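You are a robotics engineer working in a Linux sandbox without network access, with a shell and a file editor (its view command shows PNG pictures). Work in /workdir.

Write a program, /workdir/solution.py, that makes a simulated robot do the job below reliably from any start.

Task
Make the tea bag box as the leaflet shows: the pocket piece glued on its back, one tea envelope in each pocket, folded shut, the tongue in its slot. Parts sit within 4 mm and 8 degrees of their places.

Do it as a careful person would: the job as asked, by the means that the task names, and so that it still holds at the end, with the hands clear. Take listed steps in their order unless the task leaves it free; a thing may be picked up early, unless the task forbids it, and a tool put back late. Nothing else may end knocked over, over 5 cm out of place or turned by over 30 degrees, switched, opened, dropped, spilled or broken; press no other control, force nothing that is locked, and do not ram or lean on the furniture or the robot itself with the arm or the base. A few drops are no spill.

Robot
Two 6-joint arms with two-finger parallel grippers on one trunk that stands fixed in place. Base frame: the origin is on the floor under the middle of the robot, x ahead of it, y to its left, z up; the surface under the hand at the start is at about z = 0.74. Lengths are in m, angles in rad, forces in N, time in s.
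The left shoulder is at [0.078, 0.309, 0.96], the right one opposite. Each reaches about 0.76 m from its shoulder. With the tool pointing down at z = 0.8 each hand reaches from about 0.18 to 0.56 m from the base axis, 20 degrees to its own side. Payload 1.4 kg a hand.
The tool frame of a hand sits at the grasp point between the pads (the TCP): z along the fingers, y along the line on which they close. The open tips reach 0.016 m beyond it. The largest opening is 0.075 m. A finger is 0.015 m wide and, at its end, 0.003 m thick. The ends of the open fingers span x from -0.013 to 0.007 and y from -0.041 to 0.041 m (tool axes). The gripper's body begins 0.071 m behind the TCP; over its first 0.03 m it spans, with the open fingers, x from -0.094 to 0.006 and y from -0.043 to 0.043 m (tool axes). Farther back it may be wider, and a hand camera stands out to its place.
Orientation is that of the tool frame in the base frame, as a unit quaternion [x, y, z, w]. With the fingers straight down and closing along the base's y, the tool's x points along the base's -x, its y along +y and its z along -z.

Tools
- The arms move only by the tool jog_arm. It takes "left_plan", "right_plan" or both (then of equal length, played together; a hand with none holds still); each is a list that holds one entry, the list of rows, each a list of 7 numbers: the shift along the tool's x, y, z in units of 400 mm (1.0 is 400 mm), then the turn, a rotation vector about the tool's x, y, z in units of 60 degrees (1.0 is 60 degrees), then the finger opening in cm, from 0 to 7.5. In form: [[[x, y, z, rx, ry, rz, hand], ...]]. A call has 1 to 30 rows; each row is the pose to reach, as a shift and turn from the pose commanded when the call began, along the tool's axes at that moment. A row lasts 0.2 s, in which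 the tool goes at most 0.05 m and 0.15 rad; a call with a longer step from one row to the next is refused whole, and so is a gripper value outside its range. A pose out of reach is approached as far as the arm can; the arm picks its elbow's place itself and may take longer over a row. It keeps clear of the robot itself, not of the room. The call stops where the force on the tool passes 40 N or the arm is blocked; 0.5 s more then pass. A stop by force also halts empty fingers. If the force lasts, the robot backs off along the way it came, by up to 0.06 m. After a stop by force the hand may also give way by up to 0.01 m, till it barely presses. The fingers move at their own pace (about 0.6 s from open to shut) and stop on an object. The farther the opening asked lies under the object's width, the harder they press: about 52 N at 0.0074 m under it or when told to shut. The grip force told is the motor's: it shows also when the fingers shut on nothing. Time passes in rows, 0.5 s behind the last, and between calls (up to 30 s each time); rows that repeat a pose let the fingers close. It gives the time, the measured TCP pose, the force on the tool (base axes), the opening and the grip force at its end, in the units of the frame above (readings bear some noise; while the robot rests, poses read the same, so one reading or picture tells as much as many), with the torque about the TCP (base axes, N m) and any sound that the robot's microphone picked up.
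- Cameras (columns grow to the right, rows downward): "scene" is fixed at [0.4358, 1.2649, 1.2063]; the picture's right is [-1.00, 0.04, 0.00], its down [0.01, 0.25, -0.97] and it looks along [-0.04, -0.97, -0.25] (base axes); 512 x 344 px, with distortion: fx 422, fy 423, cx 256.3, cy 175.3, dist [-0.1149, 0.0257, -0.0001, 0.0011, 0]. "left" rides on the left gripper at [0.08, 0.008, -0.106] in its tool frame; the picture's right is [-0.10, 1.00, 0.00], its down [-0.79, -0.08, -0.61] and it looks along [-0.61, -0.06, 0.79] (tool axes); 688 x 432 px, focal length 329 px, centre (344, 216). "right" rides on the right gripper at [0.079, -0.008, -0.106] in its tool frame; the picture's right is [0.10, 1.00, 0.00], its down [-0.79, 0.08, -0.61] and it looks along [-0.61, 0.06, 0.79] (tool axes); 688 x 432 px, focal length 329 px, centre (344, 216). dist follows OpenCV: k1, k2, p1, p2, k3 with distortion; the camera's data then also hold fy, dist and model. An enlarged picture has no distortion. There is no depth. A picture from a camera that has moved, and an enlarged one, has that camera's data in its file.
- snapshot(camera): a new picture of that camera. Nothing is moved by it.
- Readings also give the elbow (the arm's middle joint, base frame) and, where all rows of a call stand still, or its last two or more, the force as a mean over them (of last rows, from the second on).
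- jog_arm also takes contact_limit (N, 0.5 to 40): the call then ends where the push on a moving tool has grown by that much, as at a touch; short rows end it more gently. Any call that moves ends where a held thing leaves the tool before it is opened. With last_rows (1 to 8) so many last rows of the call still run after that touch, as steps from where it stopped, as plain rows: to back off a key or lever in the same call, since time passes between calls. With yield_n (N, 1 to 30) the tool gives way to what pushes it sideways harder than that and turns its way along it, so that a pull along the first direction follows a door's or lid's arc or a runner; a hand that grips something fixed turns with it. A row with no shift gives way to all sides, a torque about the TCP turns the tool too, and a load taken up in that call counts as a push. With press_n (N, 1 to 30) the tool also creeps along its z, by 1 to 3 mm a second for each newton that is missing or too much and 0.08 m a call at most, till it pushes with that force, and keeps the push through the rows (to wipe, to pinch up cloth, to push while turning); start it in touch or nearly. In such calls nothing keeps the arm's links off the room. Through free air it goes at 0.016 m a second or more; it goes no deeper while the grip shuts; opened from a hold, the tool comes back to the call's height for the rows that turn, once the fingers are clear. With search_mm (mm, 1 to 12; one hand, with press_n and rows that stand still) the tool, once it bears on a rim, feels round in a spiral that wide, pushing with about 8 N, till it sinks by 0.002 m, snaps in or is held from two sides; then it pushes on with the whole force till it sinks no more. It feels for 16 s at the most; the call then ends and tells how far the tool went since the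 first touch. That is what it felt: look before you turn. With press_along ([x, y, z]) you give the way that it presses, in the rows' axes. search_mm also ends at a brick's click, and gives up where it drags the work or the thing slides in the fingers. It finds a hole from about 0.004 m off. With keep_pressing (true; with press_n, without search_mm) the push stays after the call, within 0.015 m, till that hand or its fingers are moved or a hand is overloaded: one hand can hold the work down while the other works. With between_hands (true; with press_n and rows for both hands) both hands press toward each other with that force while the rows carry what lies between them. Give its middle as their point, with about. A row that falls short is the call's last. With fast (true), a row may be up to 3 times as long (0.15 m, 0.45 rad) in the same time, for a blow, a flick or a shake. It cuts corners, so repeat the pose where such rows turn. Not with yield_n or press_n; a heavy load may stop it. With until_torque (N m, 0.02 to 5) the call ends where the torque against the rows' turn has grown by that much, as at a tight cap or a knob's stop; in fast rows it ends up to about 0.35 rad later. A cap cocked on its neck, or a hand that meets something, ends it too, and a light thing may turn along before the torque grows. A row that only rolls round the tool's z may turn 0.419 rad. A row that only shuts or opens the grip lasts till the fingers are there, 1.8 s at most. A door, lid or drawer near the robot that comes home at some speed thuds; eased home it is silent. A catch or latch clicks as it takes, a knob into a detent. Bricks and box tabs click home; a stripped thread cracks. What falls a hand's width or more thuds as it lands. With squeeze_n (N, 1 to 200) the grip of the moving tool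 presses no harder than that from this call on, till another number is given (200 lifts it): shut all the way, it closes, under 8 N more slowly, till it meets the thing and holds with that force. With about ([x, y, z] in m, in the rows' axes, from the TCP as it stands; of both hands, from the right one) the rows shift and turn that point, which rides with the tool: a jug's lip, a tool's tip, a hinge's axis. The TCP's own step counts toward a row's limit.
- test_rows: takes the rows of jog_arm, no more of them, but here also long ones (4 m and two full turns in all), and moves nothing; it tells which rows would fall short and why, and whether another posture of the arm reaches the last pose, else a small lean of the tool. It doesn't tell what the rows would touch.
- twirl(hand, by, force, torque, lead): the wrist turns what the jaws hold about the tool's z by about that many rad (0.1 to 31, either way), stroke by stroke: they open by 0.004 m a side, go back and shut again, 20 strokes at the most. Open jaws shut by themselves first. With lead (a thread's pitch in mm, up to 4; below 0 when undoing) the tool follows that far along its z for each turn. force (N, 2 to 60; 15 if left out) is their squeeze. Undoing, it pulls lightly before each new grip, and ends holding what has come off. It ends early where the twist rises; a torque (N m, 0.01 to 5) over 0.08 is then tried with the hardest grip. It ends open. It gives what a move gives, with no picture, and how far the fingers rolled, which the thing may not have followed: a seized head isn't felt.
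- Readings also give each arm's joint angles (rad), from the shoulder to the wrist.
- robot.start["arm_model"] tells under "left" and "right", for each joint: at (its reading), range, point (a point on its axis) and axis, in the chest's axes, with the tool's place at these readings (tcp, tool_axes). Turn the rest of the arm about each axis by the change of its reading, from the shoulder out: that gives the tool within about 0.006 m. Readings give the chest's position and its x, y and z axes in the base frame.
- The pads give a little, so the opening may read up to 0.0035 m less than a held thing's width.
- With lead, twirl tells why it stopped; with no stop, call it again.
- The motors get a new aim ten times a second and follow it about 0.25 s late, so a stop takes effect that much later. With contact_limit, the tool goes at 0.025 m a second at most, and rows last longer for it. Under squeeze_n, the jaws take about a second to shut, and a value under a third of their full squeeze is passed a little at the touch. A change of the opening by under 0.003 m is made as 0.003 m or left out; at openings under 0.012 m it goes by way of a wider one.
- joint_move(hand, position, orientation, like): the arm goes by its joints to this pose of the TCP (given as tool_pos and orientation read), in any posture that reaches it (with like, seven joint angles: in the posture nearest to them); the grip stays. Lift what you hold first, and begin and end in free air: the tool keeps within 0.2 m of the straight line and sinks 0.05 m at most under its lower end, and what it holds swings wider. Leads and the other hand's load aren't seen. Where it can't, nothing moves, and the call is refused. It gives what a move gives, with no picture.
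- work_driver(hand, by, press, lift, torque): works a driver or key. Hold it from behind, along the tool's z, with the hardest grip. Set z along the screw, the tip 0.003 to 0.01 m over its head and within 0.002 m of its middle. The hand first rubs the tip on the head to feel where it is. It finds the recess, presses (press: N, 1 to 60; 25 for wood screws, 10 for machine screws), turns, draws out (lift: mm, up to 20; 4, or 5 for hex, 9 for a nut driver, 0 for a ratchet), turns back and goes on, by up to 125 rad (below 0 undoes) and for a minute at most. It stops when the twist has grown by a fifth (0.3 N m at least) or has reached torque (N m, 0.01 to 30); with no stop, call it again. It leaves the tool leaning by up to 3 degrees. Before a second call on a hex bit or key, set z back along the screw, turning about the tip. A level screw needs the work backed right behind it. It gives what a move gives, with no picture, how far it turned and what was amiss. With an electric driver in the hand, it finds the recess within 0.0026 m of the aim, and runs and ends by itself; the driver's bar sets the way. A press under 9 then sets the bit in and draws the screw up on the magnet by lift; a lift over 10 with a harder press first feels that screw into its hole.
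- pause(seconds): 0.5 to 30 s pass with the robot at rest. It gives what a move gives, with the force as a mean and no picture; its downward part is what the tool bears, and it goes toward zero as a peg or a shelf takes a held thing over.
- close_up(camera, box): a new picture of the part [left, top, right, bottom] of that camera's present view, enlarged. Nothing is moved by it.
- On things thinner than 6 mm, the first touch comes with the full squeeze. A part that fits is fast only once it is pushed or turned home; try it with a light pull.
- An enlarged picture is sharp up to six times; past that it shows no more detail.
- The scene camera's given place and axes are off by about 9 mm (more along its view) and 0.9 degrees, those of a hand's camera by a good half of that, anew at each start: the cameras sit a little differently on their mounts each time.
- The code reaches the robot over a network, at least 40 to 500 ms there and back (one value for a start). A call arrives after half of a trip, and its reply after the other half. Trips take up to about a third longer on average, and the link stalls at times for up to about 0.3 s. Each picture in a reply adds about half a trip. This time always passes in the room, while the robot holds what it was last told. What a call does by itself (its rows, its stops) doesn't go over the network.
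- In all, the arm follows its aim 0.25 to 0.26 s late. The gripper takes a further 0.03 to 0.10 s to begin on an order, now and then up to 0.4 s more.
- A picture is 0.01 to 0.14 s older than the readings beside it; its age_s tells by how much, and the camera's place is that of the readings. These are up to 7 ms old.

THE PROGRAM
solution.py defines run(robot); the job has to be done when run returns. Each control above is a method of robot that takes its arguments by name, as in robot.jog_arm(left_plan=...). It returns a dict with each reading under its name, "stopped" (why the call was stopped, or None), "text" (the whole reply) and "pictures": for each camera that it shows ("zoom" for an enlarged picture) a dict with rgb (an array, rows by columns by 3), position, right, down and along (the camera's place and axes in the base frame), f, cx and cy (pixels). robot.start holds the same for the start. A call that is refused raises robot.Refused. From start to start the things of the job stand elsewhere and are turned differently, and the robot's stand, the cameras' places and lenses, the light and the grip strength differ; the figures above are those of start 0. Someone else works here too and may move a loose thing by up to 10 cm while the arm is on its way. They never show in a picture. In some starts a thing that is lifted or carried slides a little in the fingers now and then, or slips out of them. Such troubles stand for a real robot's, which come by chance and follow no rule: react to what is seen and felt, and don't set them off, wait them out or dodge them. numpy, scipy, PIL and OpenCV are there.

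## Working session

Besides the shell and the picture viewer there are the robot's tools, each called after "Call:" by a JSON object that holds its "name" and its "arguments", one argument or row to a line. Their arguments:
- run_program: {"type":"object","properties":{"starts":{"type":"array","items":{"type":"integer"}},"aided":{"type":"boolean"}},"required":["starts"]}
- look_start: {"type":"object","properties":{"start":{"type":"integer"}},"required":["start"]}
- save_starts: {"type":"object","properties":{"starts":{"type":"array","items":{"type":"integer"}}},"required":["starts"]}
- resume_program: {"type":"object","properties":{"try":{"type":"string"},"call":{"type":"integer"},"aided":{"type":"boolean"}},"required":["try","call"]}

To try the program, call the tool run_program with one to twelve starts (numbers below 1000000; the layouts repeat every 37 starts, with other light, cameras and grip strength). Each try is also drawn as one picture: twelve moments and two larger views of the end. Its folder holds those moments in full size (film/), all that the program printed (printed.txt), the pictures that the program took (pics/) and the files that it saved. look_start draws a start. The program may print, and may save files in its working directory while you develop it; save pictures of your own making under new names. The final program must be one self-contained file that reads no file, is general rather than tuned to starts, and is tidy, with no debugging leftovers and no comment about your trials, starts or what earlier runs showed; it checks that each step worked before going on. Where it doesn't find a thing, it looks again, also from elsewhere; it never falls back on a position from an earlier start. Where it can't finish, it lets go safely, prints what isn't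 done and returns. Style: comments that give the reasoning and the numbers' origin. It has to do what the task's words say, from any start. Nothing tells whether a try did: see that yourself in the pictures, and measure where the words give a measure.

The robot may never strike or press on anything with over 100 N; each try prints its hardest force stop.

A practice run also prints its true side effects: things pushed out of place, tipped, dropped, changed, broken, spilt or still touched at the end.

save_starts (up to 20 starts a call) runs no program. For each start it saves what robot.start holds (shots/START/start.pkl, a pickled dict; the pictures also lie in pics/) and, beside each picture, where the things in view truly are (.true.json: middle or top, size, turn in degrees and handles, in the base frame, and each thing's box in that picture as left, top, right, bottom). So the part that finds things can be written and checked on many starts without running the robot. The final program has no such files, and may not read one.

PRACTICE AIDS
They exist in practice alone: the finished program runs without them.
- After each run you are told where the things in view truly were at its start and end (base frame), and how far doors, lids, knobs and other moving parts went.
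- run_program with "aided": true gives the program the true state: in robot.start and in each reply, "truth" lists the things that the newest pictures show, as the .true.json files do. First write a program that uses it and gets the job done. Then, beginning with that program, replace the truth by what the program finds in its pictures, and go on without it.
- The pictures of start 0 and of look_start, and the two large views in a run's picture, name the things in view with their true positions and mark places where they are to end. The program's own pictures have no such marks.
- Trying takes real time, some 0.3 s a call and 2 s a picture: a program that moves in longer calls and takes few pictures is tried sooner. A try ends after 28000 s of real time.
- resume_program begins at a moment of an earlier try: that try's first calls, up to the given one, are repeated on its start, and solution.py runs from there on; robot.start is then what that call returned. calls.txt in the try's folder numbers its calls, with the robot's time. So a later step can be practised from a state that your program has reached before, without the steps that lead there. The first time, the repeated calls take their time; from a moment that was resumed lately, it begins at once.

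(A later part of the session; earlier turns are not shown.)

```bash
cd /workdir; cat src/e_room.py src/f_survey.py
```

```text
# ------------------------------------------------------------------------------------------------
# The room. The robot does not keep clear of it by itself, so each thing is kept as a block.
# ------------------------------------------------------------------------------------------------
def block(pose, points):
    """The block round some points of a frame: (pose of its middle, half sizes)."""
    low, high = np.min(points, 0), np.max(points, 0)
    return pose @ Pose((low + high) / 2), (high - low) / 2


def first_good(options, ease, what):
    """The first option with an ease of 1, or else the best."""
    best = (0.15, None)
    for option in options:
        best = max(best, (ease(option), option), key=lambda entry: entry[0])
        if best[0] >= 1:
            break
    note("  ease", what, best[0])  # DEV
    if best[1] is None:
        raise Trouble(f"no room to {what}")
    return best[1]


class Room:
    def __init__(self, arms):
        self.arms = arms
        # The plate that the arms stand on, as the cameras show it.
        self.blocks = {"plate": block(Pose(), [(-0.3, -0.45, 0.7), (0.16, 0.45, 0.87)])}

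    def gap(self, balls, without=(), beside=None):
        """The least distance from these balls to the table, the blocks and another set of balls."""
        gaps = [] if "table" in without else [balls[:, 2] - TABLE - balls[:, 3]]
        for name, (pose, half) in self.blocks.items():
            if name not in without:
                out = np.abs(pose.inv() @ balls[:, :3]) - half
                gaps.append(np.linalg.norm(np.maximum(out, 0), axis=1) + np.minimum(out.max(1), 0) - balls[:, 3])
        if beside is not None:
            apart = np.linalg.norm(balls[:, None, :3] - beside[:, :3], axis=2) - beside[:, 3]
            gaps.append(apart.min(1) - balls[:, 3])
        return np.min(gaps)

    def other(self, arm):
        return self.arms["left" if arm.hand == "right" else "right"]

    def ease(self, arm, poses, near=(), opening=None, beside=None):
        """How comfortably the arm takes all these poses: 1 stands for 0.1 rad left in every joint
        and 15 mm round the hand, and below 0 a pose is out of reach or touches something. The
        fingers and their load may come close to the things named in near."""
        least = np.inf
        for pose in poses:
            least = min(least, arm.room(pose) / 0.1)
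            if least <= 0:
                return least
        for pose in poses:
            body, fingers = arm.balls(arm.joints_for(pose), opening)
            least = min(least, self.gap(body, (), beside) / 0.015, self.gap(fingers, near, beside) / 0.015)
            if least <= 0:
                break
        return least

    def travel(self, arm, pose, step=0.035):
        """Take the arm by its joints to a pose; it rises at either end as far as it must to keep clear."""
        other = self.other(arm)
        beside, ends = other.bulk(), (arm.joints_for(arm.goal), arm.joints_for(pose))
        opening = max(arm.width, arm.opening / 100)

        def gap(q):
            return self.gap(np.concatenate(arm.balls(q, opening)), beside=beside)

        def raised(q, height):
            """Straight up, and as far back toward the arm's base as its reach asks for."""
            at = arm.tool(q)
            for back in (0, 0.03, 0.06, 0.1, 0.15, 0.2):
                above = at.shifted(Z * height + unit((arm.chain.base - at.p) * (1, 1, 0)) * back)
                if arm.room(above) > 0.02:
                    return [arm.joints_for(above)]
            return [np.clip(q - np.array([0, 3, 0, 0, 0, 0]) * height, *arm.chain.limits.T)]

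        wanted, best = min(0.02, gap(ends[0]) - 0.002, gap(ends[1]) - 0.002), (-np.inf, None)
        heights = (0, 0.03, 0.07, 0.12, 0.18)
        for up, down in sorted(((a, b) for a in heights for b in heights), key=sum):
            way = [ends[0], *(raised(ends[0], up) if up else []), *(raised(ends[1], down) if down else []), ends[1]]
            path = [a + (b - a) * s for a, b in zip(way, way[1:])
                    for s in np.linspace(0, 1, int(np.abs(b - a).max() / 0.06) + 3)]
            # Away from the ends a full 20 mm is asked for, since things may not be quite where they seem.
            tips = np.array([arm.chain.forward(q).p for q in path])
            away = np.minimum(*(np.linalg.norm(tips - tips[k], axis=1) for k in (0, -1)))
            spare = min(gap(q) - min(0.02, wanted + max(0, d - 0.02) / 4) for q, d in zip(path, away))
            best = max(best, (spare, way), key=lambda entry: entry[0])
            if spare >= 0:
                break
        if best[0] < -0.012:
            raise Trouble(f"no clear way for the {arm.hand} hand")
        arm.trim = np.zeros(6)
        if not arm.through(best[1][1:], step):
            raise Trouble(f"the {arm.hand} hand was stopped on its way")
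        arm.goal = pose


# ------------------------------------------------------------------------------------------------
# Finding the things, and calibrating the arms on the flat blank.
# ------------------------------------------------------------------------------------------------
UPRIGHT = about(Y, 90)          # x down, and z (the inside, or the label) level
BOARD_TOP = TABLE + 0.008
# How each thing can stand or lie: its shape and its pose, apart from its place and heading.
STANCES = {
    "box": [(BLANK, Pose(Z * (TABLE + CARD * MM)))],
    "piece": [(PIECE, Pose(Z * (BOARD_TOP + 0.0445), UPRIGHT)), (PIECE, Pose(Z * TABLE))],
    "bottle": [(HOLSTERED, Pose(Z * (BOARD_TOP + 0.012)))],
    "hole": [(HOLE, Pose(Z * (BOARD_TOP + 0.012)))],
    **{colour: [(RACKED, Pose(Z * (BOARD_TOP + 0.034), UPRIGHT)), (ENVELOPE, Pose(Z * (TABLE + 0.0025)))]
       for colour in ORDER}}
COLOURS = {"box": "card", "piece": "card", "bottle": "pale", "hole": "dark", **{colour: colour for colour in ORDER}}


BLANK_ENDS = [np.array([(u, v, 0) for v in range(-30, 31, 10)]) * MM for u in (-116, FRONT_END)]
BLANK_MARKS = np.array([(u, v, 0) for u in (-116, 25, FRONT_END) for v in (-40, 40)]) * MM


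def facing(point, R, distance):
    """The pose with these axes at which the hand's camera has the point at some distance, in the
    upper middle of its picture (22 degrees off the fingers' line), where the fingers hide nothing."""
    return Pose(point - R @ (vec(80, 0, -106) + distance * np.array([-0.375, 0, 0.927])), R)


class Bench:
    """The two arms, the room, and where each thing was last seen."""

    def __init__(self, robot):
        self.robot = robot
        self.arms = {hand: Arm(robot, hand) for hand in ("left", "right")}
        self.left, self.right = self.arms["left"], self.arms["right"]
        self.room = Room(self.arms)
        self.where = {}
        self.angles = FLAT.copy()       # the creases' angles, degrees
        self.glued = False

    def stance(self, name, pose):
        """The shape that a thing shows in a pose, and the pose set exactly upright or flat."""
        shape, stance = max(STANCES[name], key=lambda entry: entry[1].R[2] @ pose.R[2])
        return shape, Pose((*pose.p[:2], stance.p[2]), about(Z, heading(pose.R[:, 1]) - 90) @ stance.R)

    def model(self, name, pose):
        """The shape that a thing shows in a pose, and its points."""
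        if name == "box":
            shape = BOX if self.glued else BLANK
            return shape, shape.folded(self.angles)
        shape = self.stance(name, pose)[0]
        return shape, shape.points

    def put(self, name, pose):
        """Note where a thing is; None if it is in a hand or has become part of the box."""
        if name in ORDER and pose is not None and pose.R[0, 2] > 0.5:
            pose = pose @ Pose(R=about(X, 180))         # in the rack, the labels face the robot
        self.where[name] = pose
        self.room.blocks.pop(name, None)
        if pose is not None:
            self.room.blocks[name] = block(pose, self.model(name, pose)[1])

    def look(self, arm):
        view, other = arm.look(), self.room.other(arm)
        corners = np.array([(x, y, z) for x in (-1, 1) for y in (-1, 1) for z in (-1, 1)]) * 0.85
        for ball in other.bulk():
            view.hide(ball[:3] + corners * ball[3])
        return view

    def enlarge(self, view, points, camera=None):
        """A close-up of some points of a view, at most six times enlarged."""
        size, pixels = np.array(view.hidden.shape[::-1]), view.pixels(points, camera)
        half = size / 2 * np.clip(np.max((np.ptp(pixels, axis=0) + 16) / size), 1 / 6, 1)
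        middle = np.clip((pixels.min(0) + pixels.max(0)) / 2, half, size - half)
        reply = self.robot.close_up(camera=view.arm.hand, box=[int(n) for n in np.r_[middle - half, middle + half]])
        return View(view.arm, reply["pictures"]["zoom"], view)

    def park(self, arm):
        """Up and to the arm's own side, with the fingers down."""
        self.room.travel(arm, Pose((0.27, np.sign(arm.chain.base[1]) * 0.33, 0.98), pointing(0, 10)))

    def plausible(self, name, p):
        """Whether a thing can be at p. At first the glue board is on the blank's left and the rack on
        its right; later nothing is behind the leaflet's foot, whose drawings would pass for parts."""
        if "far side" in self.room.blocks:
            return 0.15 < p[0] < self.room.blocks["far side"][0].p[0] - self.room.blocks["far side"][1][0] - 0.04 and abs(p[1]) < 0.6
        if name == "box" or "box" not in self.where:
            return name == "box" and 0.2 < p[0] < 0.65 and abs(p[1]) < 0.28
        dx, dy = (p - self.where["box"].p)[:2]
        if name == "bottle":
            return "piece" in self.where and 0.06 < np.linalg.norm((p - self.where["piece"].p)[:2]) < 0.25 and -0.1 < dx < 0.2 and 0.14 < dy < 0.42
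        return abs(dx) < 0.2 and 0.13 < (dy if name == "piece" else -dy) < 0.42

    def spot(self, view, name, stances=None):
        """(score, pose) of the best match for a thing anywhere in a picture; the score is 0 if none."""
        colour, best = COLOURS[name], (0.0, None)
        mask = view.mask(colour)
        if name == "box" or name in ORDER:             # white labels and the flap's white lining
            mask |= view.mask("white") & cv2.dilate(mask, np.ones((15, 15), np.uint8))
        for _, stance in stances or STANCES[name]:
            shape, points = self.model(name, stance)
            turns = [0] if name in ("bottle", "hole") else range(0, 180 if name in ORDER else 360, 10)
            tried = []
            for overlap, pose in search(view, shape, points, mask, [stance], turns, lambda p: self.plausible(name, p)):
                if overlap < 0.4 or len(tried) == 4:
                    break
                if any(np.linalg.norm(pose.minus(p) * (20, 20, 20, 1, 1, 1)) < 0.6 for p in tried):
                    continue
                tried.append(pose)
                pose, share = locate([view], shape, colour, pose, ROUGHLY_ON_TABLE, points=points)
                if name != "box" or self.right_way_round(view, pose):
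                    score = share * min(1, overlap / 0.7) * min(1, 0.2 + view.shown(pose @ points))
                    best = max(best, (score, pose), key=lambda entry: entry[0])
        return best

    def right_way_round(self, view, pose):
        """The blank's two ends look much alike in outline, but the flap's inside is mostly white."""
        lining = np.array([(u, v, 0) for u in range(-110, -90, 2) for v in range(-30, 31, 2)]) * MM
        lining = pose @ panel_frames(self.angles)[FLAP + 1] @ lining
        white = sample(view.mask("white"), view.pixels(lining), 0).mean()
        return white > 0.2 * max(view.shown(lining), 0.4) or (self.glued and view.shown(lining) < 0.4)

    def survey_poses(self, arm):
        """Views of the whole table from high up, the likeliest first."""
        side = np.sign(arm.chain.base[1])
        return [Pose((x, side * y, z), pointing(side * yaw, pitch)) for x, y, z, yaw, pitch in (
            (0.28, 0.17, 0.98, 0, 0), (0.34, 0.27, 1.0, 0, 10), (0.25, 0.26, 1.0, -40, -5),
            (0.36, 0.15, 1.0, 35, 5), (0.4, 0.2, 1.02, -20, 20))]

    def find(self, names, arms, untouched=False):
        """Look over the table until each of the named things has been seen well."""
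        best = {name: (0.0, None) for name in names}
        for k in range(5):
            for arm in arms:
                if all(score > 0.7 for score, _ in best.values()):
                    break
                try:
                    self.room.travel(arm, self.survey_poses(arm)[k])
                except Trouble:
                    continue
                view = self.look(arm)
                for name in names:
                    if best[name][0] > 0.85:
                        continue
                    best[name] = max(best[name], self.spot(view, name, STANCES[name][:1] if untouched else None), key=lambda entry: entry[0])
                    note("  spot", arm.hand, name, *best[name])  # DEV
                    if best[name][0] > 0.45:
                        self.put(name, best[name][1])
        for name, (score, _) in best.items():
            if score <= 0.45:
                raise Trouble(f"the {name} is not to be seen")

    def sight(self, view, name):
        """Bring a thing's pose up to date from a picture; returns how far it was from where it was thought."""
        before = self.where[name]
        shape, points = self.model(name, before)
        pose, share = locate([view], shape, COLOURS[name], self.stance(name, before)[1], points=points)
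        if np.linalg.norm(pose.p - before.p) < 0.008 and share > 0.5:
            # It has not been moved, so what this picture leaves open is to stay as it was.
            pose, share = max((pose, share - 0.1), locate([view], shape, COLOURS[name], self.stance(name, before)[1], UNMOVED, points=points),
                              key=lambda entry: entry[1])
        elif share < 0.7:
            score, found = self.spot(view, name)
            if score > max(share, 0.5):
                shape, points = self.model(name, found)
                pose, share = locate([view], shape, COLOURS[name], self.stance(name, found)[1], points=points)
        note("  sight", name, share, pose, pose.minus(before)[:3] / MM)  # DEV
        if share < 0.5:
            raise Trouble(f"the {name} is not where it was")
        self.put(name, pose)
        return np.linalg.norm(self.where[name] @ points - before @ points, axis=1).mean()

    def close_look(self, arm, name):
        """A picture of a thing from close by."""
        points = self.where[name] @ self.model(name, self.where[name])[1]
        middle, beside = (points.min(0) + points.max(0)) / 2, self.room.other(arm).bulk()
        ahead = heading(middle - arm.chain.base)
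        poses = [facing(middle, pointing(ahead + yaw, pitch), distance)
                 for distance in (0.24, 0.28) for yaw in (0, -30, 30, -60, 60) for pitch in (10, 25, 40)]
        self.room.travel(arm, first_good(poses, lambda p: self.room.ease(arm, [p], beside=beside) / 1.5, f"look at the {name}"))
        return self.look(arm)

    def survey(self):
        """Raise the hands, find the blank, calibrate on it, and then find everything else."""
        for arm in self.arms.values():
            arm.opening = 7.5
            arm.go(arm.pose.shifted(Z * np.clip(0.95 - arm.pose.p[2], 0.001, 0.15)))
        self.find(["box"], [self.left, self.right])
        # Until they have been seen, the things on the boards are given all the space they can be in.
        x, y, _ = self.where["box"].p
        self.room.blocks.update({"left side": block(Pose(), [(0.2, y + 0.11, 0.7), (1.0, 0.8, 0.87)]),
                                 "right side": block(Pose(), [(0.2, y - 0.11, 0.7), (1.0, -0.8, 0.82)]),
                                 "middle": block(Pose(), [(0.2, -0.8, 0.7), (1.0, 0.8, 0.76)]),
                                 "leaflet": block(Pose((x + 0.17, y, TABLE), about(Y, 25)), [(0, -0.4, 0), (0.3, 0.4, 0.3)])})
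        self.calibrate()
        self.find(["piece"], [self.left], True)
        # The bottle is pale and hard to pick out from afar: it is looked at where it should be, behind the piece.
        self.put("bottle", Pose((*(self.where["piece"] @ vec(0, 0, -124.6))[:2], BOARD_TOP + 0.012)))
        self.sight(self.close_look(self.left, "bottle"), "bottle")
        self.find(ORDER, [self.right], True)
        del self.room.blocks["right side"], self.room.blocks["middle"]
        self.note_boards()

    def note_boards(self):
        """The boards (300 x 120 mm) lie under their things. The leaflet's stand (420 mm wide, leaning
        back) and the tea things are behind and beside them; all of that space is left alone."""
        where, blocks = self.where, self.room.blocks
        bottle, far, near = where["bottle"].p, where["green"].p, where["yellow"].p
        glue = Pose((*bottle[:2], TABLE), about(Z, heading(bottle - where["piece"] @ vec(0, 0, 18))))
        rack = Pose((*(far + near)[:2] / 2, TABLE), about(Z, heading(far - near)))
        blocks["holder"] = block(glue, [vec(-22, -22, 0), vec(22, 22, 50)])
        glue = glue @ Pose(vec(-85, 0, 0))
        blocks["glue board"], blocks["rack"] = block(glue, BOARD.points), block(rack, BOARD.points)
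        for u in (-90, 0, 90):
            blocks[f"bars {u}"] = block(rack, [vec(u - 10, -36, 0), vec(u + 10, 36, 26)])
        x, y = (glue.p + rack.p)[:2] / 2
        blocks["leaflet"] = block(Pose((x + 0.17, y - 0.07, TABLE), about(Y, 25)), [(0, -0.25, 0), (0.3, 0.25, 0.3)])
        blocks["far side"] = block(Pose(), [(x + 0.23, -0.7, 0.7), (1.0, 0.8, 0.9)])
        blocks["left side"] = block(Pose(), [(0.2, glue.p[1] + 0.13, 0.7), (1.0, 0.8, 0.80)])

    def views_of_blank(self, arm, count):
        """[(view, the pixels of the blank's marks)], in postures that differ as much as they can. Both ends of
        the blank have to show, and the first view leaves the widest margin round it."""
        other, view, found, taken = self.room.other(arm), self.look(arm), [], []
        for k in range(count + 4):
            if k < 2:
                blank, margin = self.where["box"], 18 if k else 45
                corners = blank @ (np.array([(u, v, 0) for u in (-124 - margin, 173 + margin)
                                             for v in (-40 - margin, 0, 40 + margin)]) * MM)
                poses = [facing(blank @ vec(u, v, 0), pointing(yaw, pitch, roll), distance) for u, v, yaw, pitch, roll, distance
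                         in np.random.default_rng(0).uniform((-50, -40, -150, -45, -50, 0.19), (100, 40, 150, 50, 50, 0.35), (2500, 6))]
                # From behind x = 0.18 the plate under the arms would be in the way.
                poses = [p for p in poses if (p @ arm.mount()).p[0] > 0.18 and arm.room(p) > 0.15]
                shown = np.array([view.shown(corners, p @ arm.mount()) for p in poses])
                poses = [(s, p) for s, p in zip(shown, poses)
                         if s > 0.6 and self.room.ease(arm, [p], beside=other.bulk()) > 1.5]
                if not poses:
                    raise Trouble(f"the {arm.hand} hand has no room to look at the blank")
                shown, joints = np.array([s for s, _ in poses]), np.array([arm.joints_for(p) for _, p in poses])
            if taken:
                apart = np.linalg.norm((joints[:, None] - taken) * (2, 1.5, 1.5, 1, 1, 0.5), axis=2).min(1)
                choice = np.argmax(apart * shown ** 3)
            else:
                choice = np.argmax(shown - 0.2 * np.array([p.R[2, 2] for _, p in poses]))
            taken.append(joints[choice])
            self.room.travel(arm, poses[choice][1])
            view = self.look(arm)
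            score, pose = self.spot(view, "box")
            if score > 0.5:
                pose, share = locate([view], BLANK, "card", pose, (0.02, 0.02, 0.02, 0.05, 0.05, 0.1))
                if k == 0:
                    self.put("box", self.stance("box", pose)[1])
                if share > 0.8 and min(view.shown(pose @ end) for end in BLANK_ENDS) > 0.4:
                    found.append((view, view.pixels(pose @ BLANK_MARKS)))
            note("  view", arm.hand, len(poses), shown[choice], score, pose, len(found))  # DEV
            if len(found) == count:
                break
        if len(found) < count - 3:
            raise Trouble("the blank is not where it was seen")
        return found

    def fit_errors(self, seen):
        """Fit both arms' errors and the blank's place to the blank's corners in many pictures, and to
        the fingertips, which show how the cameras sit on the hands."""
        blank, n = self.where["box"], len(ERROR_SPREAD)
        part = {self.left: slice(0, n), self.right: slice(n, 2 * n)}
        tips = [(views[0], fingertips(views)) for views in ([view for view, _ in seen if view.arm is arm] for arm in part)]
        spread = np.r_[ERROR_SPREAD, ERROR_SPREAD, 0.03, 0.03, 0.1]

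        def blank_at(x):
            return Pose((*(blank.p[:2] + x[-3:-1]), TABLE + CARD * MM), about(Z, blank.yaw + np.degrees(x[-1])))

        def misses(x):
            """In units of their scatter: 1 px for the corners, since the joints have play."""
            result = [view.pixels(blank_at(x) @ BLANK_MARKS, view.arm.camera(view.q, x[part[view.arm]])) - pixels
                      for view, pixels in seen]
            for view, pixels in tips:
                a, b = view.pixels([apex(-1, view.opening), apex(1, view.opening)], view.arm.mount(x[part[view.arm]])) - pixels
                result.append(np.r_[(a + b) / 0.3, (a - b) / 0.5])
            return result

        x = np.zeros(len(spread))
        for loss in ("linear", "soft_l1"):
            x = spread * least_squares(lambda s: np.concatenate([m.ravel() for m in misses(s * spread)] + [s]),
                                       x / spread, loss=loss, f_scale=2, max_nfev=6).x
        scatter = [np.sqrt(np.mean(m ** 2)) for m in misses(x)[:len(seen)]]
        note("calibrated", blank_at(x), np.percentile(scatter, (50, 80, 100)), *misses(x)[len(seen):])  # DEV
        if np.percentile(scatter, 85) > 3:
            raise Trouble("the pictures of the blank do not agree")
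        for arm in part:
            arm.error = x[part[arm]]
            arm.goal = arm.tool(arm.command - arm.trim)
            note("  ", arm.hand, np.degrees(arm.error[:6]), arm.error[6:11] / MM, arm.error[11:14] / MM, np.degrees(arm.error[14:17]), arm.error[17:] / MM)  # DEV
        self.put("box", blank_at(x))

    def calibrate(self):
        seen = []
        for arm in (self.right, self.left):
            self.park(self.room.other(arm))
            seen += self.views_of_blank(arm, 12)
        self.fit_errors(seen)
```

```bash
cd /workdir; cat src/g_handle.py src/h_glue.py
```

```text
# ------------------------------------------------------------------------------------------------
# Taking, carrying and laying down. A grip is the tool's pose in the thing's frame.
# ------------------------------------------------------------------------------------------------
# For each thing: its parts with their colours, the squeeze (N; light, since card buckles) and the opening that it gives.
HANDLING = {"piece": ([(PIECE, "card")], 8, 0.068), "box": ([(BOX, "card")], 8, 0.068),
            "bottle": ([(BOTTLE, "pale"), (NOZZLE, "green"), (BAND, "green")], 15, 0.029),
            **{colour: ([(ENVELOPE, colour)], 5, 0.055) for colour in ORDER}}


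def grip_at(part, point, yaw, pitch):
    """The pose with these angles at which a part of the tool (TOE, say) is at a point."""
    R = pointing(yaw, pitch)
    return Pose(point - R @ part, R)


def back(distance):
    return Pose(Z * -distance)


def hinged(point, degrees):
    """A turn about the y axis through a point; positive takes what lies beyond it in +x down."""
    R = about(Y, degrees)
    return Pose(point - R @ point, R)


def dotted(points):
    """Points all over the block round a thing, for telling whether it is clear of other things."""
    low, high = points.min(0), points.max(0)
    axes = [np.linspace(a, b, int((b - a) / 0.03) + 2) for a, b in zip(low, high)]
    return np.stack(np.meshgrid(*axes), -1).reshape(-1, 3)


class Hands(Bench):
    def __init__(self, robot):
        super().__init__(robot)
        self.held = {}      # the name of each thing in a hand: (the hand, its pose in the tool's frame)
        self.pictured = {}  # and the picture in which that was measured

    def clear_of(self, points, without):
        return self.room.gap(np.c_[points, np.zeros(len(points))], ("table", *without))

    def grip_ease(self, arm, name, pose, grip, near=()):
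        tool = pose @ grip
        return self.room.ease(arm, [tool, tool @ back(0.06), tool.shifted(Z * 0.04)], (name, "table", *near), 0.075)

    def approach(self, arm, name, choose, gap):
        """Bring the open hand up to a thing, looking on the way, since it may have been moved.
        choose() gives the grip; the hand stops short of it by gap. Returns the grip."""
        arm.opening = 7.5
        for _ in range(4):
            grip = choose()
            self.room.travel(arm, self.where[name] @ grip @ back(0.06))
            if self.sight(self.look(arm), name) < 0.01:
                break
        else:
            raise Trouble(f"the {name} does not keep its place")
        for _ in range(4):
            arm.creep(self.where[name] @ grip @ back(gap), step=0.02)
            arm.settle()
            self.sight(self.look(arm), name)
            miss = arm.pose.inv() @ self.where[name] @ grip @ back(gap)
            if abs(miss.p[1]) < 0.001 and np.linalg.norm(miss.p) < 0.003:
                break
        return grip

    def close_on(self, arm, name):
        _, squeeze, width = HANDLING[name]
        arm.fingers(0, squeeze_n=squeeze)
        note("  shut on", name, arm.width, arm.squeeze, arm.force)  # DEV
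        if abs(arm.width - width) > 0.004:
            raise Trouble(f"the fingers have missed the {name}")
        held = arm.pose.inv() @ self.where[name]
        self.held[name] = (arm.hand, held.shifted(-Y * held.p[1]))      # the fingers have centred it
        self.put(name, None)
        self.pictured.pop(name, None)
        arm.load = held @ dotted(self.whole(name))

    def marks(self, name):
        return [(shape, BOX.folded(self.angles) if shape is BOX else shape.points, colour) for shape, colour in HANDLING[name][0]]

    def whole(self, name):
        return np.concatenate([points for _, points, _ in self.marks(name)])

    def has_slid(self, name, view):
        """Whether a held thing sits otherwise than when it was last measured."""
        hand, held = self.held[name]
        arm, (shape, points, _) = self.arms[hand], self.marks(name)[0]
        if arm.width < HANDLING[name][2] - 0.006:
            raise Trouble(f"the {name} has slipped out")
        return name not in self.pictured or not unmoved(self.pictured[name], view, view.silhouette(shape, held @ points, arm.mount()))

    def check_held(self, name, view=None):
        """Measure how a thing sits in the fingers now. Returns how far it has slid."""
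        hand, before = self.held[name]
        arm, points = self.arms[hand], self.whole(name)
        view = view or self.look(arm)
        if not self.has_slid(name, view):
            return 0.0
        held, share = locate_held(view, self.marks(name), before)
        note("  held", name, share, held, held.minus(before)[:3] / MM, np.degrees(held.minus(before)[3:]))  # DEV
        if share < 0.4:
            raise Trouble(f"the {name} is not to be made out in the hand")
        self.held[name], self.pictured[name], arm.load = (hand, held), view, held @ dotted(points)
        return np.linalg.norm(held @ points - before @ points, axis=1).max()

    def past(self, view, name):
        """A picture with a held thing left out."""
        view = copy.copy(view)
        view.hidden = view.hidden.copy()
        for _, points, _ in self.marks(name):
            view.hide(self.held[name][1] @ points, view.arm.mount(), 3)
        return view

    def look_past(self, name, other):
        """One picture for both a held thing and what it is brought to. Returns how far either was off."""
        view = self.look(self.arms[self.held[name][0]])
        slid = self.check_held(name, view)
        return max(slid, self.sight(self.past(view, name), other))

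    def tool_for(self, name, pose):
        """The tool's pose that puts the held thing at a pose."""
        return pose @ self.held[name][1].inv()

    def let_go(self, name, pose, rise=0.06):
        """Open, note the thing at this pose and draw the hand back along its fingers."""
        arm = self.arms[self.held.pop(name)[0]]
        arm.fingers(7.5)
        arm.load = np.zeros((0, 3))
        self.put(name, pose)
        for away in (arm.goal @ back(rise), arm.goal.shifted(Z * rise), arm.goal @ back(rise / 2)):
            if arm.room(away) > 0:
                arm.go(away, step=0.012)
                break

    def lay_down(self, name, aim, next_grips):
        """Lay a thing that was taken upright on its back, on a free spot near aim where it can be
        taken again by one of next_grips. The wrist can seldom turn the whole right angle, so the
        thing is set aslant on its lower edge and pressed flat, turning between the pads."""
        hand, held = self.held[name]
        arm, points = self.arms[hand], self.whole(name)
        edge, footprint = np.array([points[:, 0].max(), 0, points[:, 2].min()]), dotted(points)
        pads = TIP - Z * 0.009

        def way(flat, tilt):
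            """The tool keeps its angle while the pads go down in an arc; they stop above the table."""
            start = self.tool_for(name, flat @ hinged(edge, tilt))
            arc = [start.shifted(self.tool_for(name, flat @ hinged(edge, t)) @ pads - start @ pads)
                   for t in np.linspace(tilt, 0, 4)]
            return [p.shifted(Z * max(0, TABLE + 0.002 - (p @ np.array([TOE, HEEL]))[:, 2].min())) for p in arc]

        def ease(option):
            flat, tilt = option
            poses = way(flat, tilt)
            least = self.room.ease(arm, [poses[-1], poses[0], poses[0].shifted(Z * 0.03), poses[-1] @ back(0.05)], ("table",), 0.075)
            return least if least < 0.15 else min(least, max(self.grip_ease(arm, name, flat, grip) for grip in next_grips))

        spots = [Pose((x, y, TABLE - edge[2]), about(Z, yaw)) for x, y, yaw in
                 np.random.default_rng(0).uniform((0.24, aim[1] - 0.3, -180), (0.5, aim[1] + 0.3, 180), (2500, 3))]
        spots = [p for p in spots if self.clear_of(p @ footprint, ()) > 0.012]
        options = sorted(((p, tilt) for p in spots for tilt in (10, 25, 40, 50)),
                         key=lambda o: np.linalg.norm(o[0].p[:2] - aim) + 0.003 * o[1])
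        load, arm.load = arm.load, np.zeros((0, 3))
        try:
            flat, tilt = first_good(options, ease, f"lay the {name} down")
        finally:
            arm.load = load
        note("  lay", flat, tilt)  # DEV
        self.room.travel(arm, way(flat, tilt)[0].shifted(Z * 0.03))
        self.check_held(name)
        arm.go(*way(flat, tilt), step=0.006)
        self.let_go(name, flat)
        self.sight(self.look(arm), name)


# ------------------------------------------------------------------------------------------------
# Steps 1 and 2 of the leaflet: the pocket piece is glued on the back panel.
# ------------------------------------------------------------------------------------------------
# Across the pleats from above, with the camera at either end.
TOP_GRIPS = [Pose(vec(12, 0, 22), pointing(yaw, pitch)) for pitch in (0, 15, -15, 28) for yaw in (0, 180)]
# The same for placing the piece: leaning so, the camera sees the blank's far end between the fingers.
PLACING_GRIPS = [Pose(vec(11, 0, 23), pointing(yaw, pitch)) for pitch in (12, 19) for yaw in (0, 180)]
BEADS = (-18, 18)       # v of the two beads of glue; they run from u = -25 to 25, well inside the piece's plate


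def upright_grip(pitch):
    """Across the standing piece's pleats. Its plate is wider than the open hand, so the fingers'
    slanting edge (47 degrees off their line) has to pass it, by 6 mm."""
    u = max(0.7 * pitch - 29.5, -19.5)
    return grip_at(HEEL, vec(u, 0, max(11, 6 + (u + 44.5) * np.tan(np.radians(47 - pitch)))), 180, pitch - 90)


class Gluer(Hands):
    def lay_piece(self):
        """The piece stands on its end: lay it on its back, so that it can be taken from above."""
        arm, near = self.left, ("glue board",)
        grips = [upright_grip(pitch) for pitch in (45, 40, 35, 30, 25, 20, 16, 12, 8)]
        grip = self.approach(arm, "piece", lambda: first_good(
            grips, lambda g: self.grip_ease(arm, "piece", self.where["piece"], g, near), "take the piece"), 0.034)
        arm.creep(self.where["piece"] @ grip, step=0.01)
        self.close_on(arm, "piece")
        arm.go(arm.goal.shifted(Z * 0.04), step=0.01)
        self.lay_down("piece", (0.32, 0.2), self.placing_grips())

    def placing_grips(self):
        """The grips with which the left hand can set the piece on the blank where that lies."""
        grips = [g for g in PLACING_GRIPS if self.grip_ease(self.left, "box", self.where["box"], g) > 0.7]
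        if not grips:
            raise Trouble("the blank is out of the left hand's reach")
        return grips

    def take_bottle(self):
        arm = self.left

        def choose():
            bottle = self.where["bottle"]
            ahead = heading(bottle.p - arm.chain.base) - bottle.yaw
            grips = [Pose(vec(0, 0, 82), pointing(ahead + yaw, pitch)) for yaw in (0, -20, 20, -40) for pitch in (30, 38, 22, 45)]
            return first_good(grips, lambda g: self.grip_ease(arm, "bottle", bottle, g, ("holder",)), "take the bottle")

        grip = self.approach(arm, "bottle", choose, 0.04)
        arm.creep(self.where["bottle"] @ grip, step=0.015)
        arm.settle(0.001)
        # The bottle is round: its frame is turned so that -x faces the camera.
        self.where["bottle"] = Pose(self.where["bottle"].p, about(Z, heading(arm.pose.R[:, 1]) - 90))
        self.put("hole", self.where["bottle"])
        self.close_on(arm, "bottle")
        arm.creep(arm.goal.shifted(Z * 0.05), step=0.012)
        self.look_past("bottle", "hole")

    def glue_dots(self, view):
        """For each of the two beads, the share of its line that shows white."""
        lines = np.array([[(u, v, 1) for u in range(-22, 23, 2)] for v in BEADS]) * MM
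        white = cv2.dilate(view.mask("white"), np.ones((5, 5), np.uint8))
        return [sample(white, view.pixels(self.where["box"] @ line), 0).mean() for line in lines]

    def glue(self):
        """The glue flows where the nozzle is within 4 mm of the card, so the card is felt for first."""
        arm, lift = self.left, 0.0

        def nozzle(u, v, w):
            return self.tool_for("bottle", Pose(self.where["box"] @ vec(u, v, w) + Z * lift, about(Z, ahead)))

        ahead = heading(self.where["box"].p - arm.chain.base)
        for v in BEADS:
            self.room.travel(arm, nozzle(-25, v, 40))
            while self.look_past("bottle", "box") > 0.01:
                self.room.travel(arm, nozzle(-25, v, 40))
            arm.creep(nozzle(-25, v, 6), step=0.015)
            if not arm.press(2, 0.015):
                raise Trouble("the nozzle has not met the card")
            lift += (arm.pose.p - nozzle(-25, v, -0.4).p)[2]
            note("  lift", lift / MM)  # DEV
            arm.creep(nozzle(-25, v, 3), step=0.003)
            arm.creep(nozzle(25, v, 2.5), step=0.008)
            arm.go(nozzle(25, v, 15))

    def return_bottle(self):
        """The cap has 1.3 mm of play in the hole; where it bears on the rim, places round about are tried."""
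        arm = self.left
        ahead = heading(self.where["hole"].p - arm.chain.base)

        def over(offset):
            return self.tool_for("bottle", Pose(self.where["hole"].p + offset, about(Z, ahead)))

        for _ in range(5):
            self.room.travel(arm, over(Z * 0.045))
            arm.settle()
            if self.look_past("bottle", "hole") < 0.002:
                break
        for offset in [np.zeros(3)] + [about(Z, a) @ vec(r, 0, 0) for r in (2, 4) for a in range(0, 360, 45)]:
            arm.creep(over(offset + Z * 0.012), step=0.008)
            arm.settle()
            arm.press(3, 0.02)
            note("  home", offset / MM, (arm.pose.p - over(0).p) / MM, arm.force)  # DEV
            if (arm.pose.p - over(0).p)[2] < 0.004:
                break
        else:
            raise Trouble("the bottle does not go into its holder")
        home = self.where["hole"]
        self.put("hole", None)
        self.let_go("bottle", home)
        self.sight(self.look(arm), "bottle")

    def hover(self, name, other, place, stages):
        """Bring a held thing down over its place, place(), by stages (height, tolerance). At each it is
        moved until a picture shows it that near."""
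        arm, points = self.arms[self.held[name][0]], self.whole(name)
        self.room.travel(arm, self.tool_for(name, place().shifted(Z * stages[0][0])))
        for height, within in stages:
            for k in range(6):
                arm.creep(self.tool_for(name, place().shifted(Z * height)), step=0.015)
                arm.settle(within / 3)
                self.look_past(name, other)
                miss = arm.pose @ self.held[name][1] @ points - place().shifted(Z * height) @ points
                note("  hover", height, np.linalg.norm(miss[:, :2], axis=1).mean() / MM, miss.mean(0) / MM)  # DEV
                if np.linalg.norm(miss[:, :2], axis=1).mean() < within * (1 + k / 4):
                    break
            else:
                raise Trouble(f"the {name} cannot be brought to its place")

    def gauge_piece(self):
        """Measure the held piece closely, by the end of its plate that shows against the bare table."""
        arm, view = self.left, self.look(self.left)
        self.check_held("piece", view)
        held, camera = self.held["piece"][1], arm.mount()
        end = 44.5 * np.sign((held.inv() @ camera.p)[0])
        zoom = self.enlarge(view, held @ np.array([vec(end, -39, 0), vec(end, 39, 0), vec(end / 3, 0, 0)]), camera)
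        x, shares = fit([(v, shape, "card", lambda x, shape=shape: (held.nudged(x) @ shape.points, camera))
                         for v, shape in ((view, PIECE), (zoom, PLATE))], [0.002] * 3 + [0.02] * 3, ROUGH[1:])
        note("  gauge", shares, x[:3] / MM, np.degrees(x[3:]))  # DEV
        if shares.min() < 0.3:
            raise Trouble("the piece is not to be made out in the hand")
        self.held["piece"], self.pictured["piece"] = (arm.hand, held.nudged(x)), view

    def gauge_blank(self, view):
        """The same for the blank under the piece. Its creases do not show, so its far end is measured."""
        box = self.where["box"]
        far = (TONGUE_END, -95) if (box.inv() @ view.camera.p)[0] > 0 else (140, FRONT_END)
        zoom = self.enlarge(view, box @ np.array([vec(u, v, 0) for u in far for v in (-40, 40)]))
        views = [self.past(v, "piece") for v in (view, zoom)]
        box = locate(views[:1], BLANK, "card", box, UNMOVED)[0]
        box, share = locate(views, BLANK, "card", box, [0.003] * 3 + [0.015] * 3, ROUGH[1:])
        note("  blank", share, box.minus(self.where["box"])[:3] @ box.R / MM)  # DEV
        if share < 0.6:
            raise Trouble("the blank is not to be made out")
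        self.put("box", box)

    def line_up(self):
        """The plate is only 3 mm shorter than the back panel, and if it lies 1 mm off along the blank, its edge
        keeps a wing from folding. The arm cannot be set that closely, so it comes down again and again
        until it happens to stop right. False if the piece has slid in the fingers."""
        arm, corners = self.left, PLATE.points[:4]

        def miss():
            return (self.where["box"].inv() @ arm.pose @ self.held["piece"][1] @ corners - corners) / MM

        for k in range(30):
            arm.alight(self.tool_for("piece", self.where["box"].shifted(Z * 0.007)))
            within = 0.3 + 0.015 * k
            if k % 5 and np.abs(miss()[:, 0]).max() > within + 0.2:
                continue
            view = self.look(arm)
            if self.has_slid("piece", view):
                return False
            self.gauge_blank(view)
            note("  line up", k, miss()[:, 0], miss().mean(0), miss()[:, 2])  # DEV
            if np.all(np.abs(miss() - (0, 0, 6.5)) < (within, 1.5, 2.5)):
                return True
        raise Trouble("the piece cannot be brought to its place")

    def place_piece(self):
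        arm = self.left
        view = self.close_look(arm, "box")
        self.sight(view, "box")
        note("  dots", self.glue_dots(view))  # DEV
        usable = self.placing_grips()
        grip = self.approach(arm, "piece", lambda: first_good(
            usable, lambda g: self.grip_ease(arm, "piece", self.where["piece"], g), "take the piece"), 0.04)
        arm.creep(self.where["piece"] @ grip, step=0.01)
        self.close_on(arm, "piece")
        arm.go(arm.goal.shifted(Z * 0.02), step=0.01)
        aside = first_good([arm.goal.shifted(Z * h) for h in (0.07, 0.05, 0.03)],       # above its own shadow
                           lambda p: self.room.ease(arm, [p]), "raise the piece")
        arm.go(aside, step=0.01)
        for _ in range(5):
            self.gauge_piece()
            gauged = self.pictured["piece"]
            self.hover("piece", "box", lambda: self.where["box"], ((0.02, 0.004),))
            if self.pictured["piece"] is gauged and self.line_up():
                break
            self.room.travel(arm, aside)
        else:
            raise Trouble("the piece keeps sliding in the fingers")
        # The glue takes hold within seconds of the first touch, however the piece stands then: so the
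        # piece is not pushed into it but let go from these few mm, and falls flat.
        self.let_go("piece", None, 0.04)
        self.glued = True
        self.put("box", self.stance("box", self.where["box"])[1])
```

```bash
cd /workdir; cat src/i_box.py src/j_fill.py
```

```text
# ------------------------------------------------------------------------------------------------
# Carrying the box by its pocket piece. No finger gets under a wing that lies flat, so each wing is
# first raised a little by tipping the box over that wing's crease. A crease keeps about 0.55 of
# what it is bent beyond 10 degrees.
# ------------------------------------------------------------------------------------------------
def tipped(pose, crease, degrees):
    """The box tipped over one of the back panel's two creases, which stays 1 mm over the table."""
    u, way = CREASES[crease]
    return pose.shifted(Z * 0.001) @ hinged(vec(u, 0, -CARD), way * degrees)


class Carrier(Gluer):
    def free_places(self, count=1500):
        """Poses in which the box lies clear of everything else."""
        middle = (self.room.blocks["glue board"][0].p[1] + self.room.blocks["rack"][0].p[1]) / 2
        footprint = dotted(BOX.folded(self.angles))
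        poses = [Pose((x, middle + y, TABLE + CARD * MM), about(Z, yaw)) for x, y, yaw in
                 np.random.default_rng(1).uniform((0.24, -0.14, -180), (0.5, 0.14, 180), (count, 3))]
        return [p for p in poses if self.clear_of(p @ footprint, ("box",)) > 0.015]

    def holds(self, poses, among=None):
        """The pairs (hand, number of the grip) with which the box can be held in all of these poses."""
        among = among or [(hand, k) for hand in self.arms for k in range(len(TOP_GRIPS))]
        return [(hand, k) for hand, k in among
                if self.room.ease(self.arms[hand], [p @ TOP_GRIPS[k] for p in poses[1:]], ("box", "table"), 0.075) > 0.7
                and self.grip_ease(self.arms[hand], "box", poses[0], TOP_GRIPS[k]) > 0.8]

    def take_box_to(self, ways):
        """Take the box and stand it at the first pose of the first of these ways (lists of poses)
        that a hand can follow; if need be, it is put down and taken anew. Returns that way."""
        now = self.holds([self.where["box"]])
        if not now:
            raise Trouble("the box is out of reach")
        way, holds = next(((w, h) for w in ways for h in [self.holds(w, now)] if h), (None, None))
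        if way is None:
            later = list({hold for w in ways[:40] for hold in self.holds(w)})
            self.set_down(self.take_box_to([[p] for p in self.free_places(400) if later and self.holds([p], later)])[0])
            return self.take_box_to(ways)
        arm, grip = self.arms[holds[0][0]], TOP_GRIPS[holds[0][1]]
        note("  box", holds, way[0])  # DEV
        self.park(self.room.other(arm))
        self.approach(arm, "box", lambda: grip, 0.04)
        arm.creep(self.where["box"] @ grip, step=0.01)
        self.close_on(arm, "box")
        arm.go(arm.goal.shifted(Z * 0.02), step=0.01)
        self.carry_box(way[0])
        return way

    def carry_box(self, pose):
        arm = self.arms[self.held["box"][0]]
        self.room.travel(arm, self.tool_for("box", pose.shifted(Z * 0.02)), step=0.02)
        self.check_held("box")
        arm.creep(self.tool_for("box", pose.shifted(Z * 0.001)), step=0.01)

    def set_down(self, pose):
        arm = self.arms[self.held["box"][0]]
        self.let_go("box", pose)
        self.sight(self.look(arm), "box")

    def tip_box(self, pose, crease, degrees):
        arm = self.arms[self.held["box"][0]]
        path = [self.tool_for("box", tipped(pose, crease, a)) for a in np.linspace(0, degrees, 9)]
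        arm.go(*path, step=0.008)
        note("  tipped", tr(*HING, "envelope"), arm.force)  # DEV
        self.robot.pause(seconds=2)
        arm.go(*path[::-1], step=0.008)
        self.angles[crease] = max(self.angles[crease], 0.55 * (degrees - 10))
        self.pictured.pop("box", None)

    def measure_creases(self, view, slack=5):
        pose, angles, share = locate_box([view], self.where["box"], self.angles, UNMOVED, slack)
        note("  creases", share, pose, angles, tr(*HING))  # DEV
        if share < 0.5:
            raise Trouble("the box is not to be made out")
        self.angles = angles
        self.put("box", pose)


# ------------------------------------------------------------------------------------------------
# Steps 3 to 5: an envelope goes into each pocket.
# ------------------------------------------------------------------------------------------------
# In the rack an envelope is taken by its side edges from the label's side. Held so, the fingers would
# reach under it, so it is laid down and taken again at its tail, by the fingers' lowest corner.
RACK_GRIPS = [grip_at(vec(-3, 0, 9), vec(-22, 0, 0), 180, pitch - 90) for pitch in (40, 35, 30, 25, 18, 10)]
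TAIL_GRIP = grip_at(TOE, vec(-30, 0, -2.2), 0, 36)


def entering(pocket, u, lift, dip):
    """An envelope's pose in the box's frame: the lower edge of its nose at u, lift (mm) over the
    pocket's floor, and its nose down by dip degrees."""
    R = about(Y, dip)
    return Pose(vec(u, 0, LEDGES[pocket][1] + lift) - R @ vec(34, 0, -2.5), R)


def way_in(pocket):
    """Down onto the ledge before the pocket's mouth and along the floor, until the fingers are 2 mm
    from the side walls."""
    mouth = MOUTHS[pocket]
    return [entering(pocket, mouth - 5, 7, 9), entering(pocket, mouth - 2, 1, 9),
            entering(pocket, mouth + 6, 0.8, 7), entering(pocket, (9, 10.5, 13)[pocket], 0.8, 5)]


class Filler(Carrier):
    def raise_top(self):
        """Raise the top wing by about 12 degrees and leave the box with its mouths toward the right hand."""
        def ease(pose):
            return self.room.ease(self.right, [pose @ way_in(k)[i] @ TAIL_GRIP for k in (0, 2) for i in (0, -1)], ("box", "table"), 0.075)

        aim = np.array([0.34, (self.room.blocks["glue board"][0].p[1] + self.room.blocks["rack"][0].p[1]) / 2])
        places = sorted((p for p in self.free_places() if 0 < p.yaw < 110 and ease(p) > 1),
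                        key=lambda p: np.linalg.norm(p.p[:2] - aim) + abs(p.yaw - 70) / 600)
        pose = self.take_box_to([[p, tipped(p, TOP, 32)] for p in places])[0]
        arm = self.arms[self.held["box"][0]]
        self.tip_box(pose, TOP, 32)
        self.set_down(pose)
        self.measure_creases(self.close_look(arm, "box"))

    def lay_envelope(self, name):
        arm, near = self.right, ("rack", "bars -90", "bars 0", "bars 90")
        grip = self.approach(arm, name, lambda: first_good(
            RACK_GRIPS, lambda g: self.grip_ease(arm, name, self.where[name], g, near), f"take the {name} envelope"), 0.035)
        arm.creep(self.where[name] @ grip, step=0.012)
        self.close_on(arm, name)
        arm.go(arm.goal.shifted(Z * 0.03), step=0.008)
        note(tr("envelope"))  # DEV
        self.lay_down(name, (self.where["box"] @ vec(-60, -110, 0))[:2], [TAIL_GRIP])

    def take_by_tail(self, name):
        """The envelope is only 5 mm thick, so the open fingers feel for the table on either side of it."""
        arm = self.right
        self.approach(arm, name, lambda: TAIL_GRIP, 0.02)
        arm.creep((self.where[name] @ TAIL_GRIP).shifted(Z * 0.004), step=0.008)
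        arm.settle()
        if not arm.press(2, 0.012):
            raise Trouble("the fingers have not met the table")
        note("  table at", (arm.pose @ TOE)[2] / MM, arm.force)  # DEV
        arm.go(arm.goal.shifted(Z * -0.001))
        self.close_on(arm, name)
        arm.go(arm.goal.shifted(Z * 0.025), step=0.008)
        self.check_held(name)

    def under_roof(self, view, name):
        """Whether an envelope's colour runs up to the edge of its pocket's roof, beside the notch, and no farther."""
        pocket, mask = ORDER.index(name), view.mask(name)
        before, beyond = (sample(mask, view.pixels(self.where["box"] @ (np.array(
            [(MOUTHS[pocket] + u, side * v, ROOFS[pocket]) for v in range(20, 25) for side in (-1, 1)]) * MM)), 0).mean() for u in (-5, 3.5))
        note("  roof", name, before, beyond)  # DEV
        return before > 0.5 > beyond

    def insert(self, name):
        """The side walls leave the envelope 3 mm on either side, so it is lined up while it is over them."""
        arm, pocket = self.right, ORDER.index(name)
        way, held = way_in(pocket), self.held[name][1]
        self.hover(name, "box", lambda: self.where["box"] @ way[0], (((37 - LEDGES[pocket][1]) * MM, 0.0013), (0.0, 0.002)))
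        note(tr("envelope", "box"))  # DEV
        if np.linalg.norm(self.held[name][1].minus(held)[3:]) > 0.2:
            raise Trouble(f"the {name} envelope has turned in the fingers")
        for pose in way:
            arm.creep(self.tool_for(name, self.where["box"] @ pose), step=0.003)
        # The box is light and may have been pushed along.
        for _ in range(3):
            view = self.look(arm)
            self.sight(self.past(view, name), "box")
            depth = (self.where["box"].inv() @ arm.pose @ self.held[name][1] @ vec(34, 0, 0))[0] / MM - MOUTHS[pocket]
            note("  depth", depth, tr("envelope", "box"))  # DEV
            if depth > 6:
                break
            arm.creep(self.tool_for(name, self.where["box"] @ way[-1]), step=0.003)
        if depth <= 6 or not self.under_roof(view, name):
            raise Trouble(f"the {name} envelope has not gone into its pocket")
        self.let_go(name, None)
        self.under_roof(self.look(arm), name)  # DEV
        note(tr("envelope", "box"))  # DEV
```

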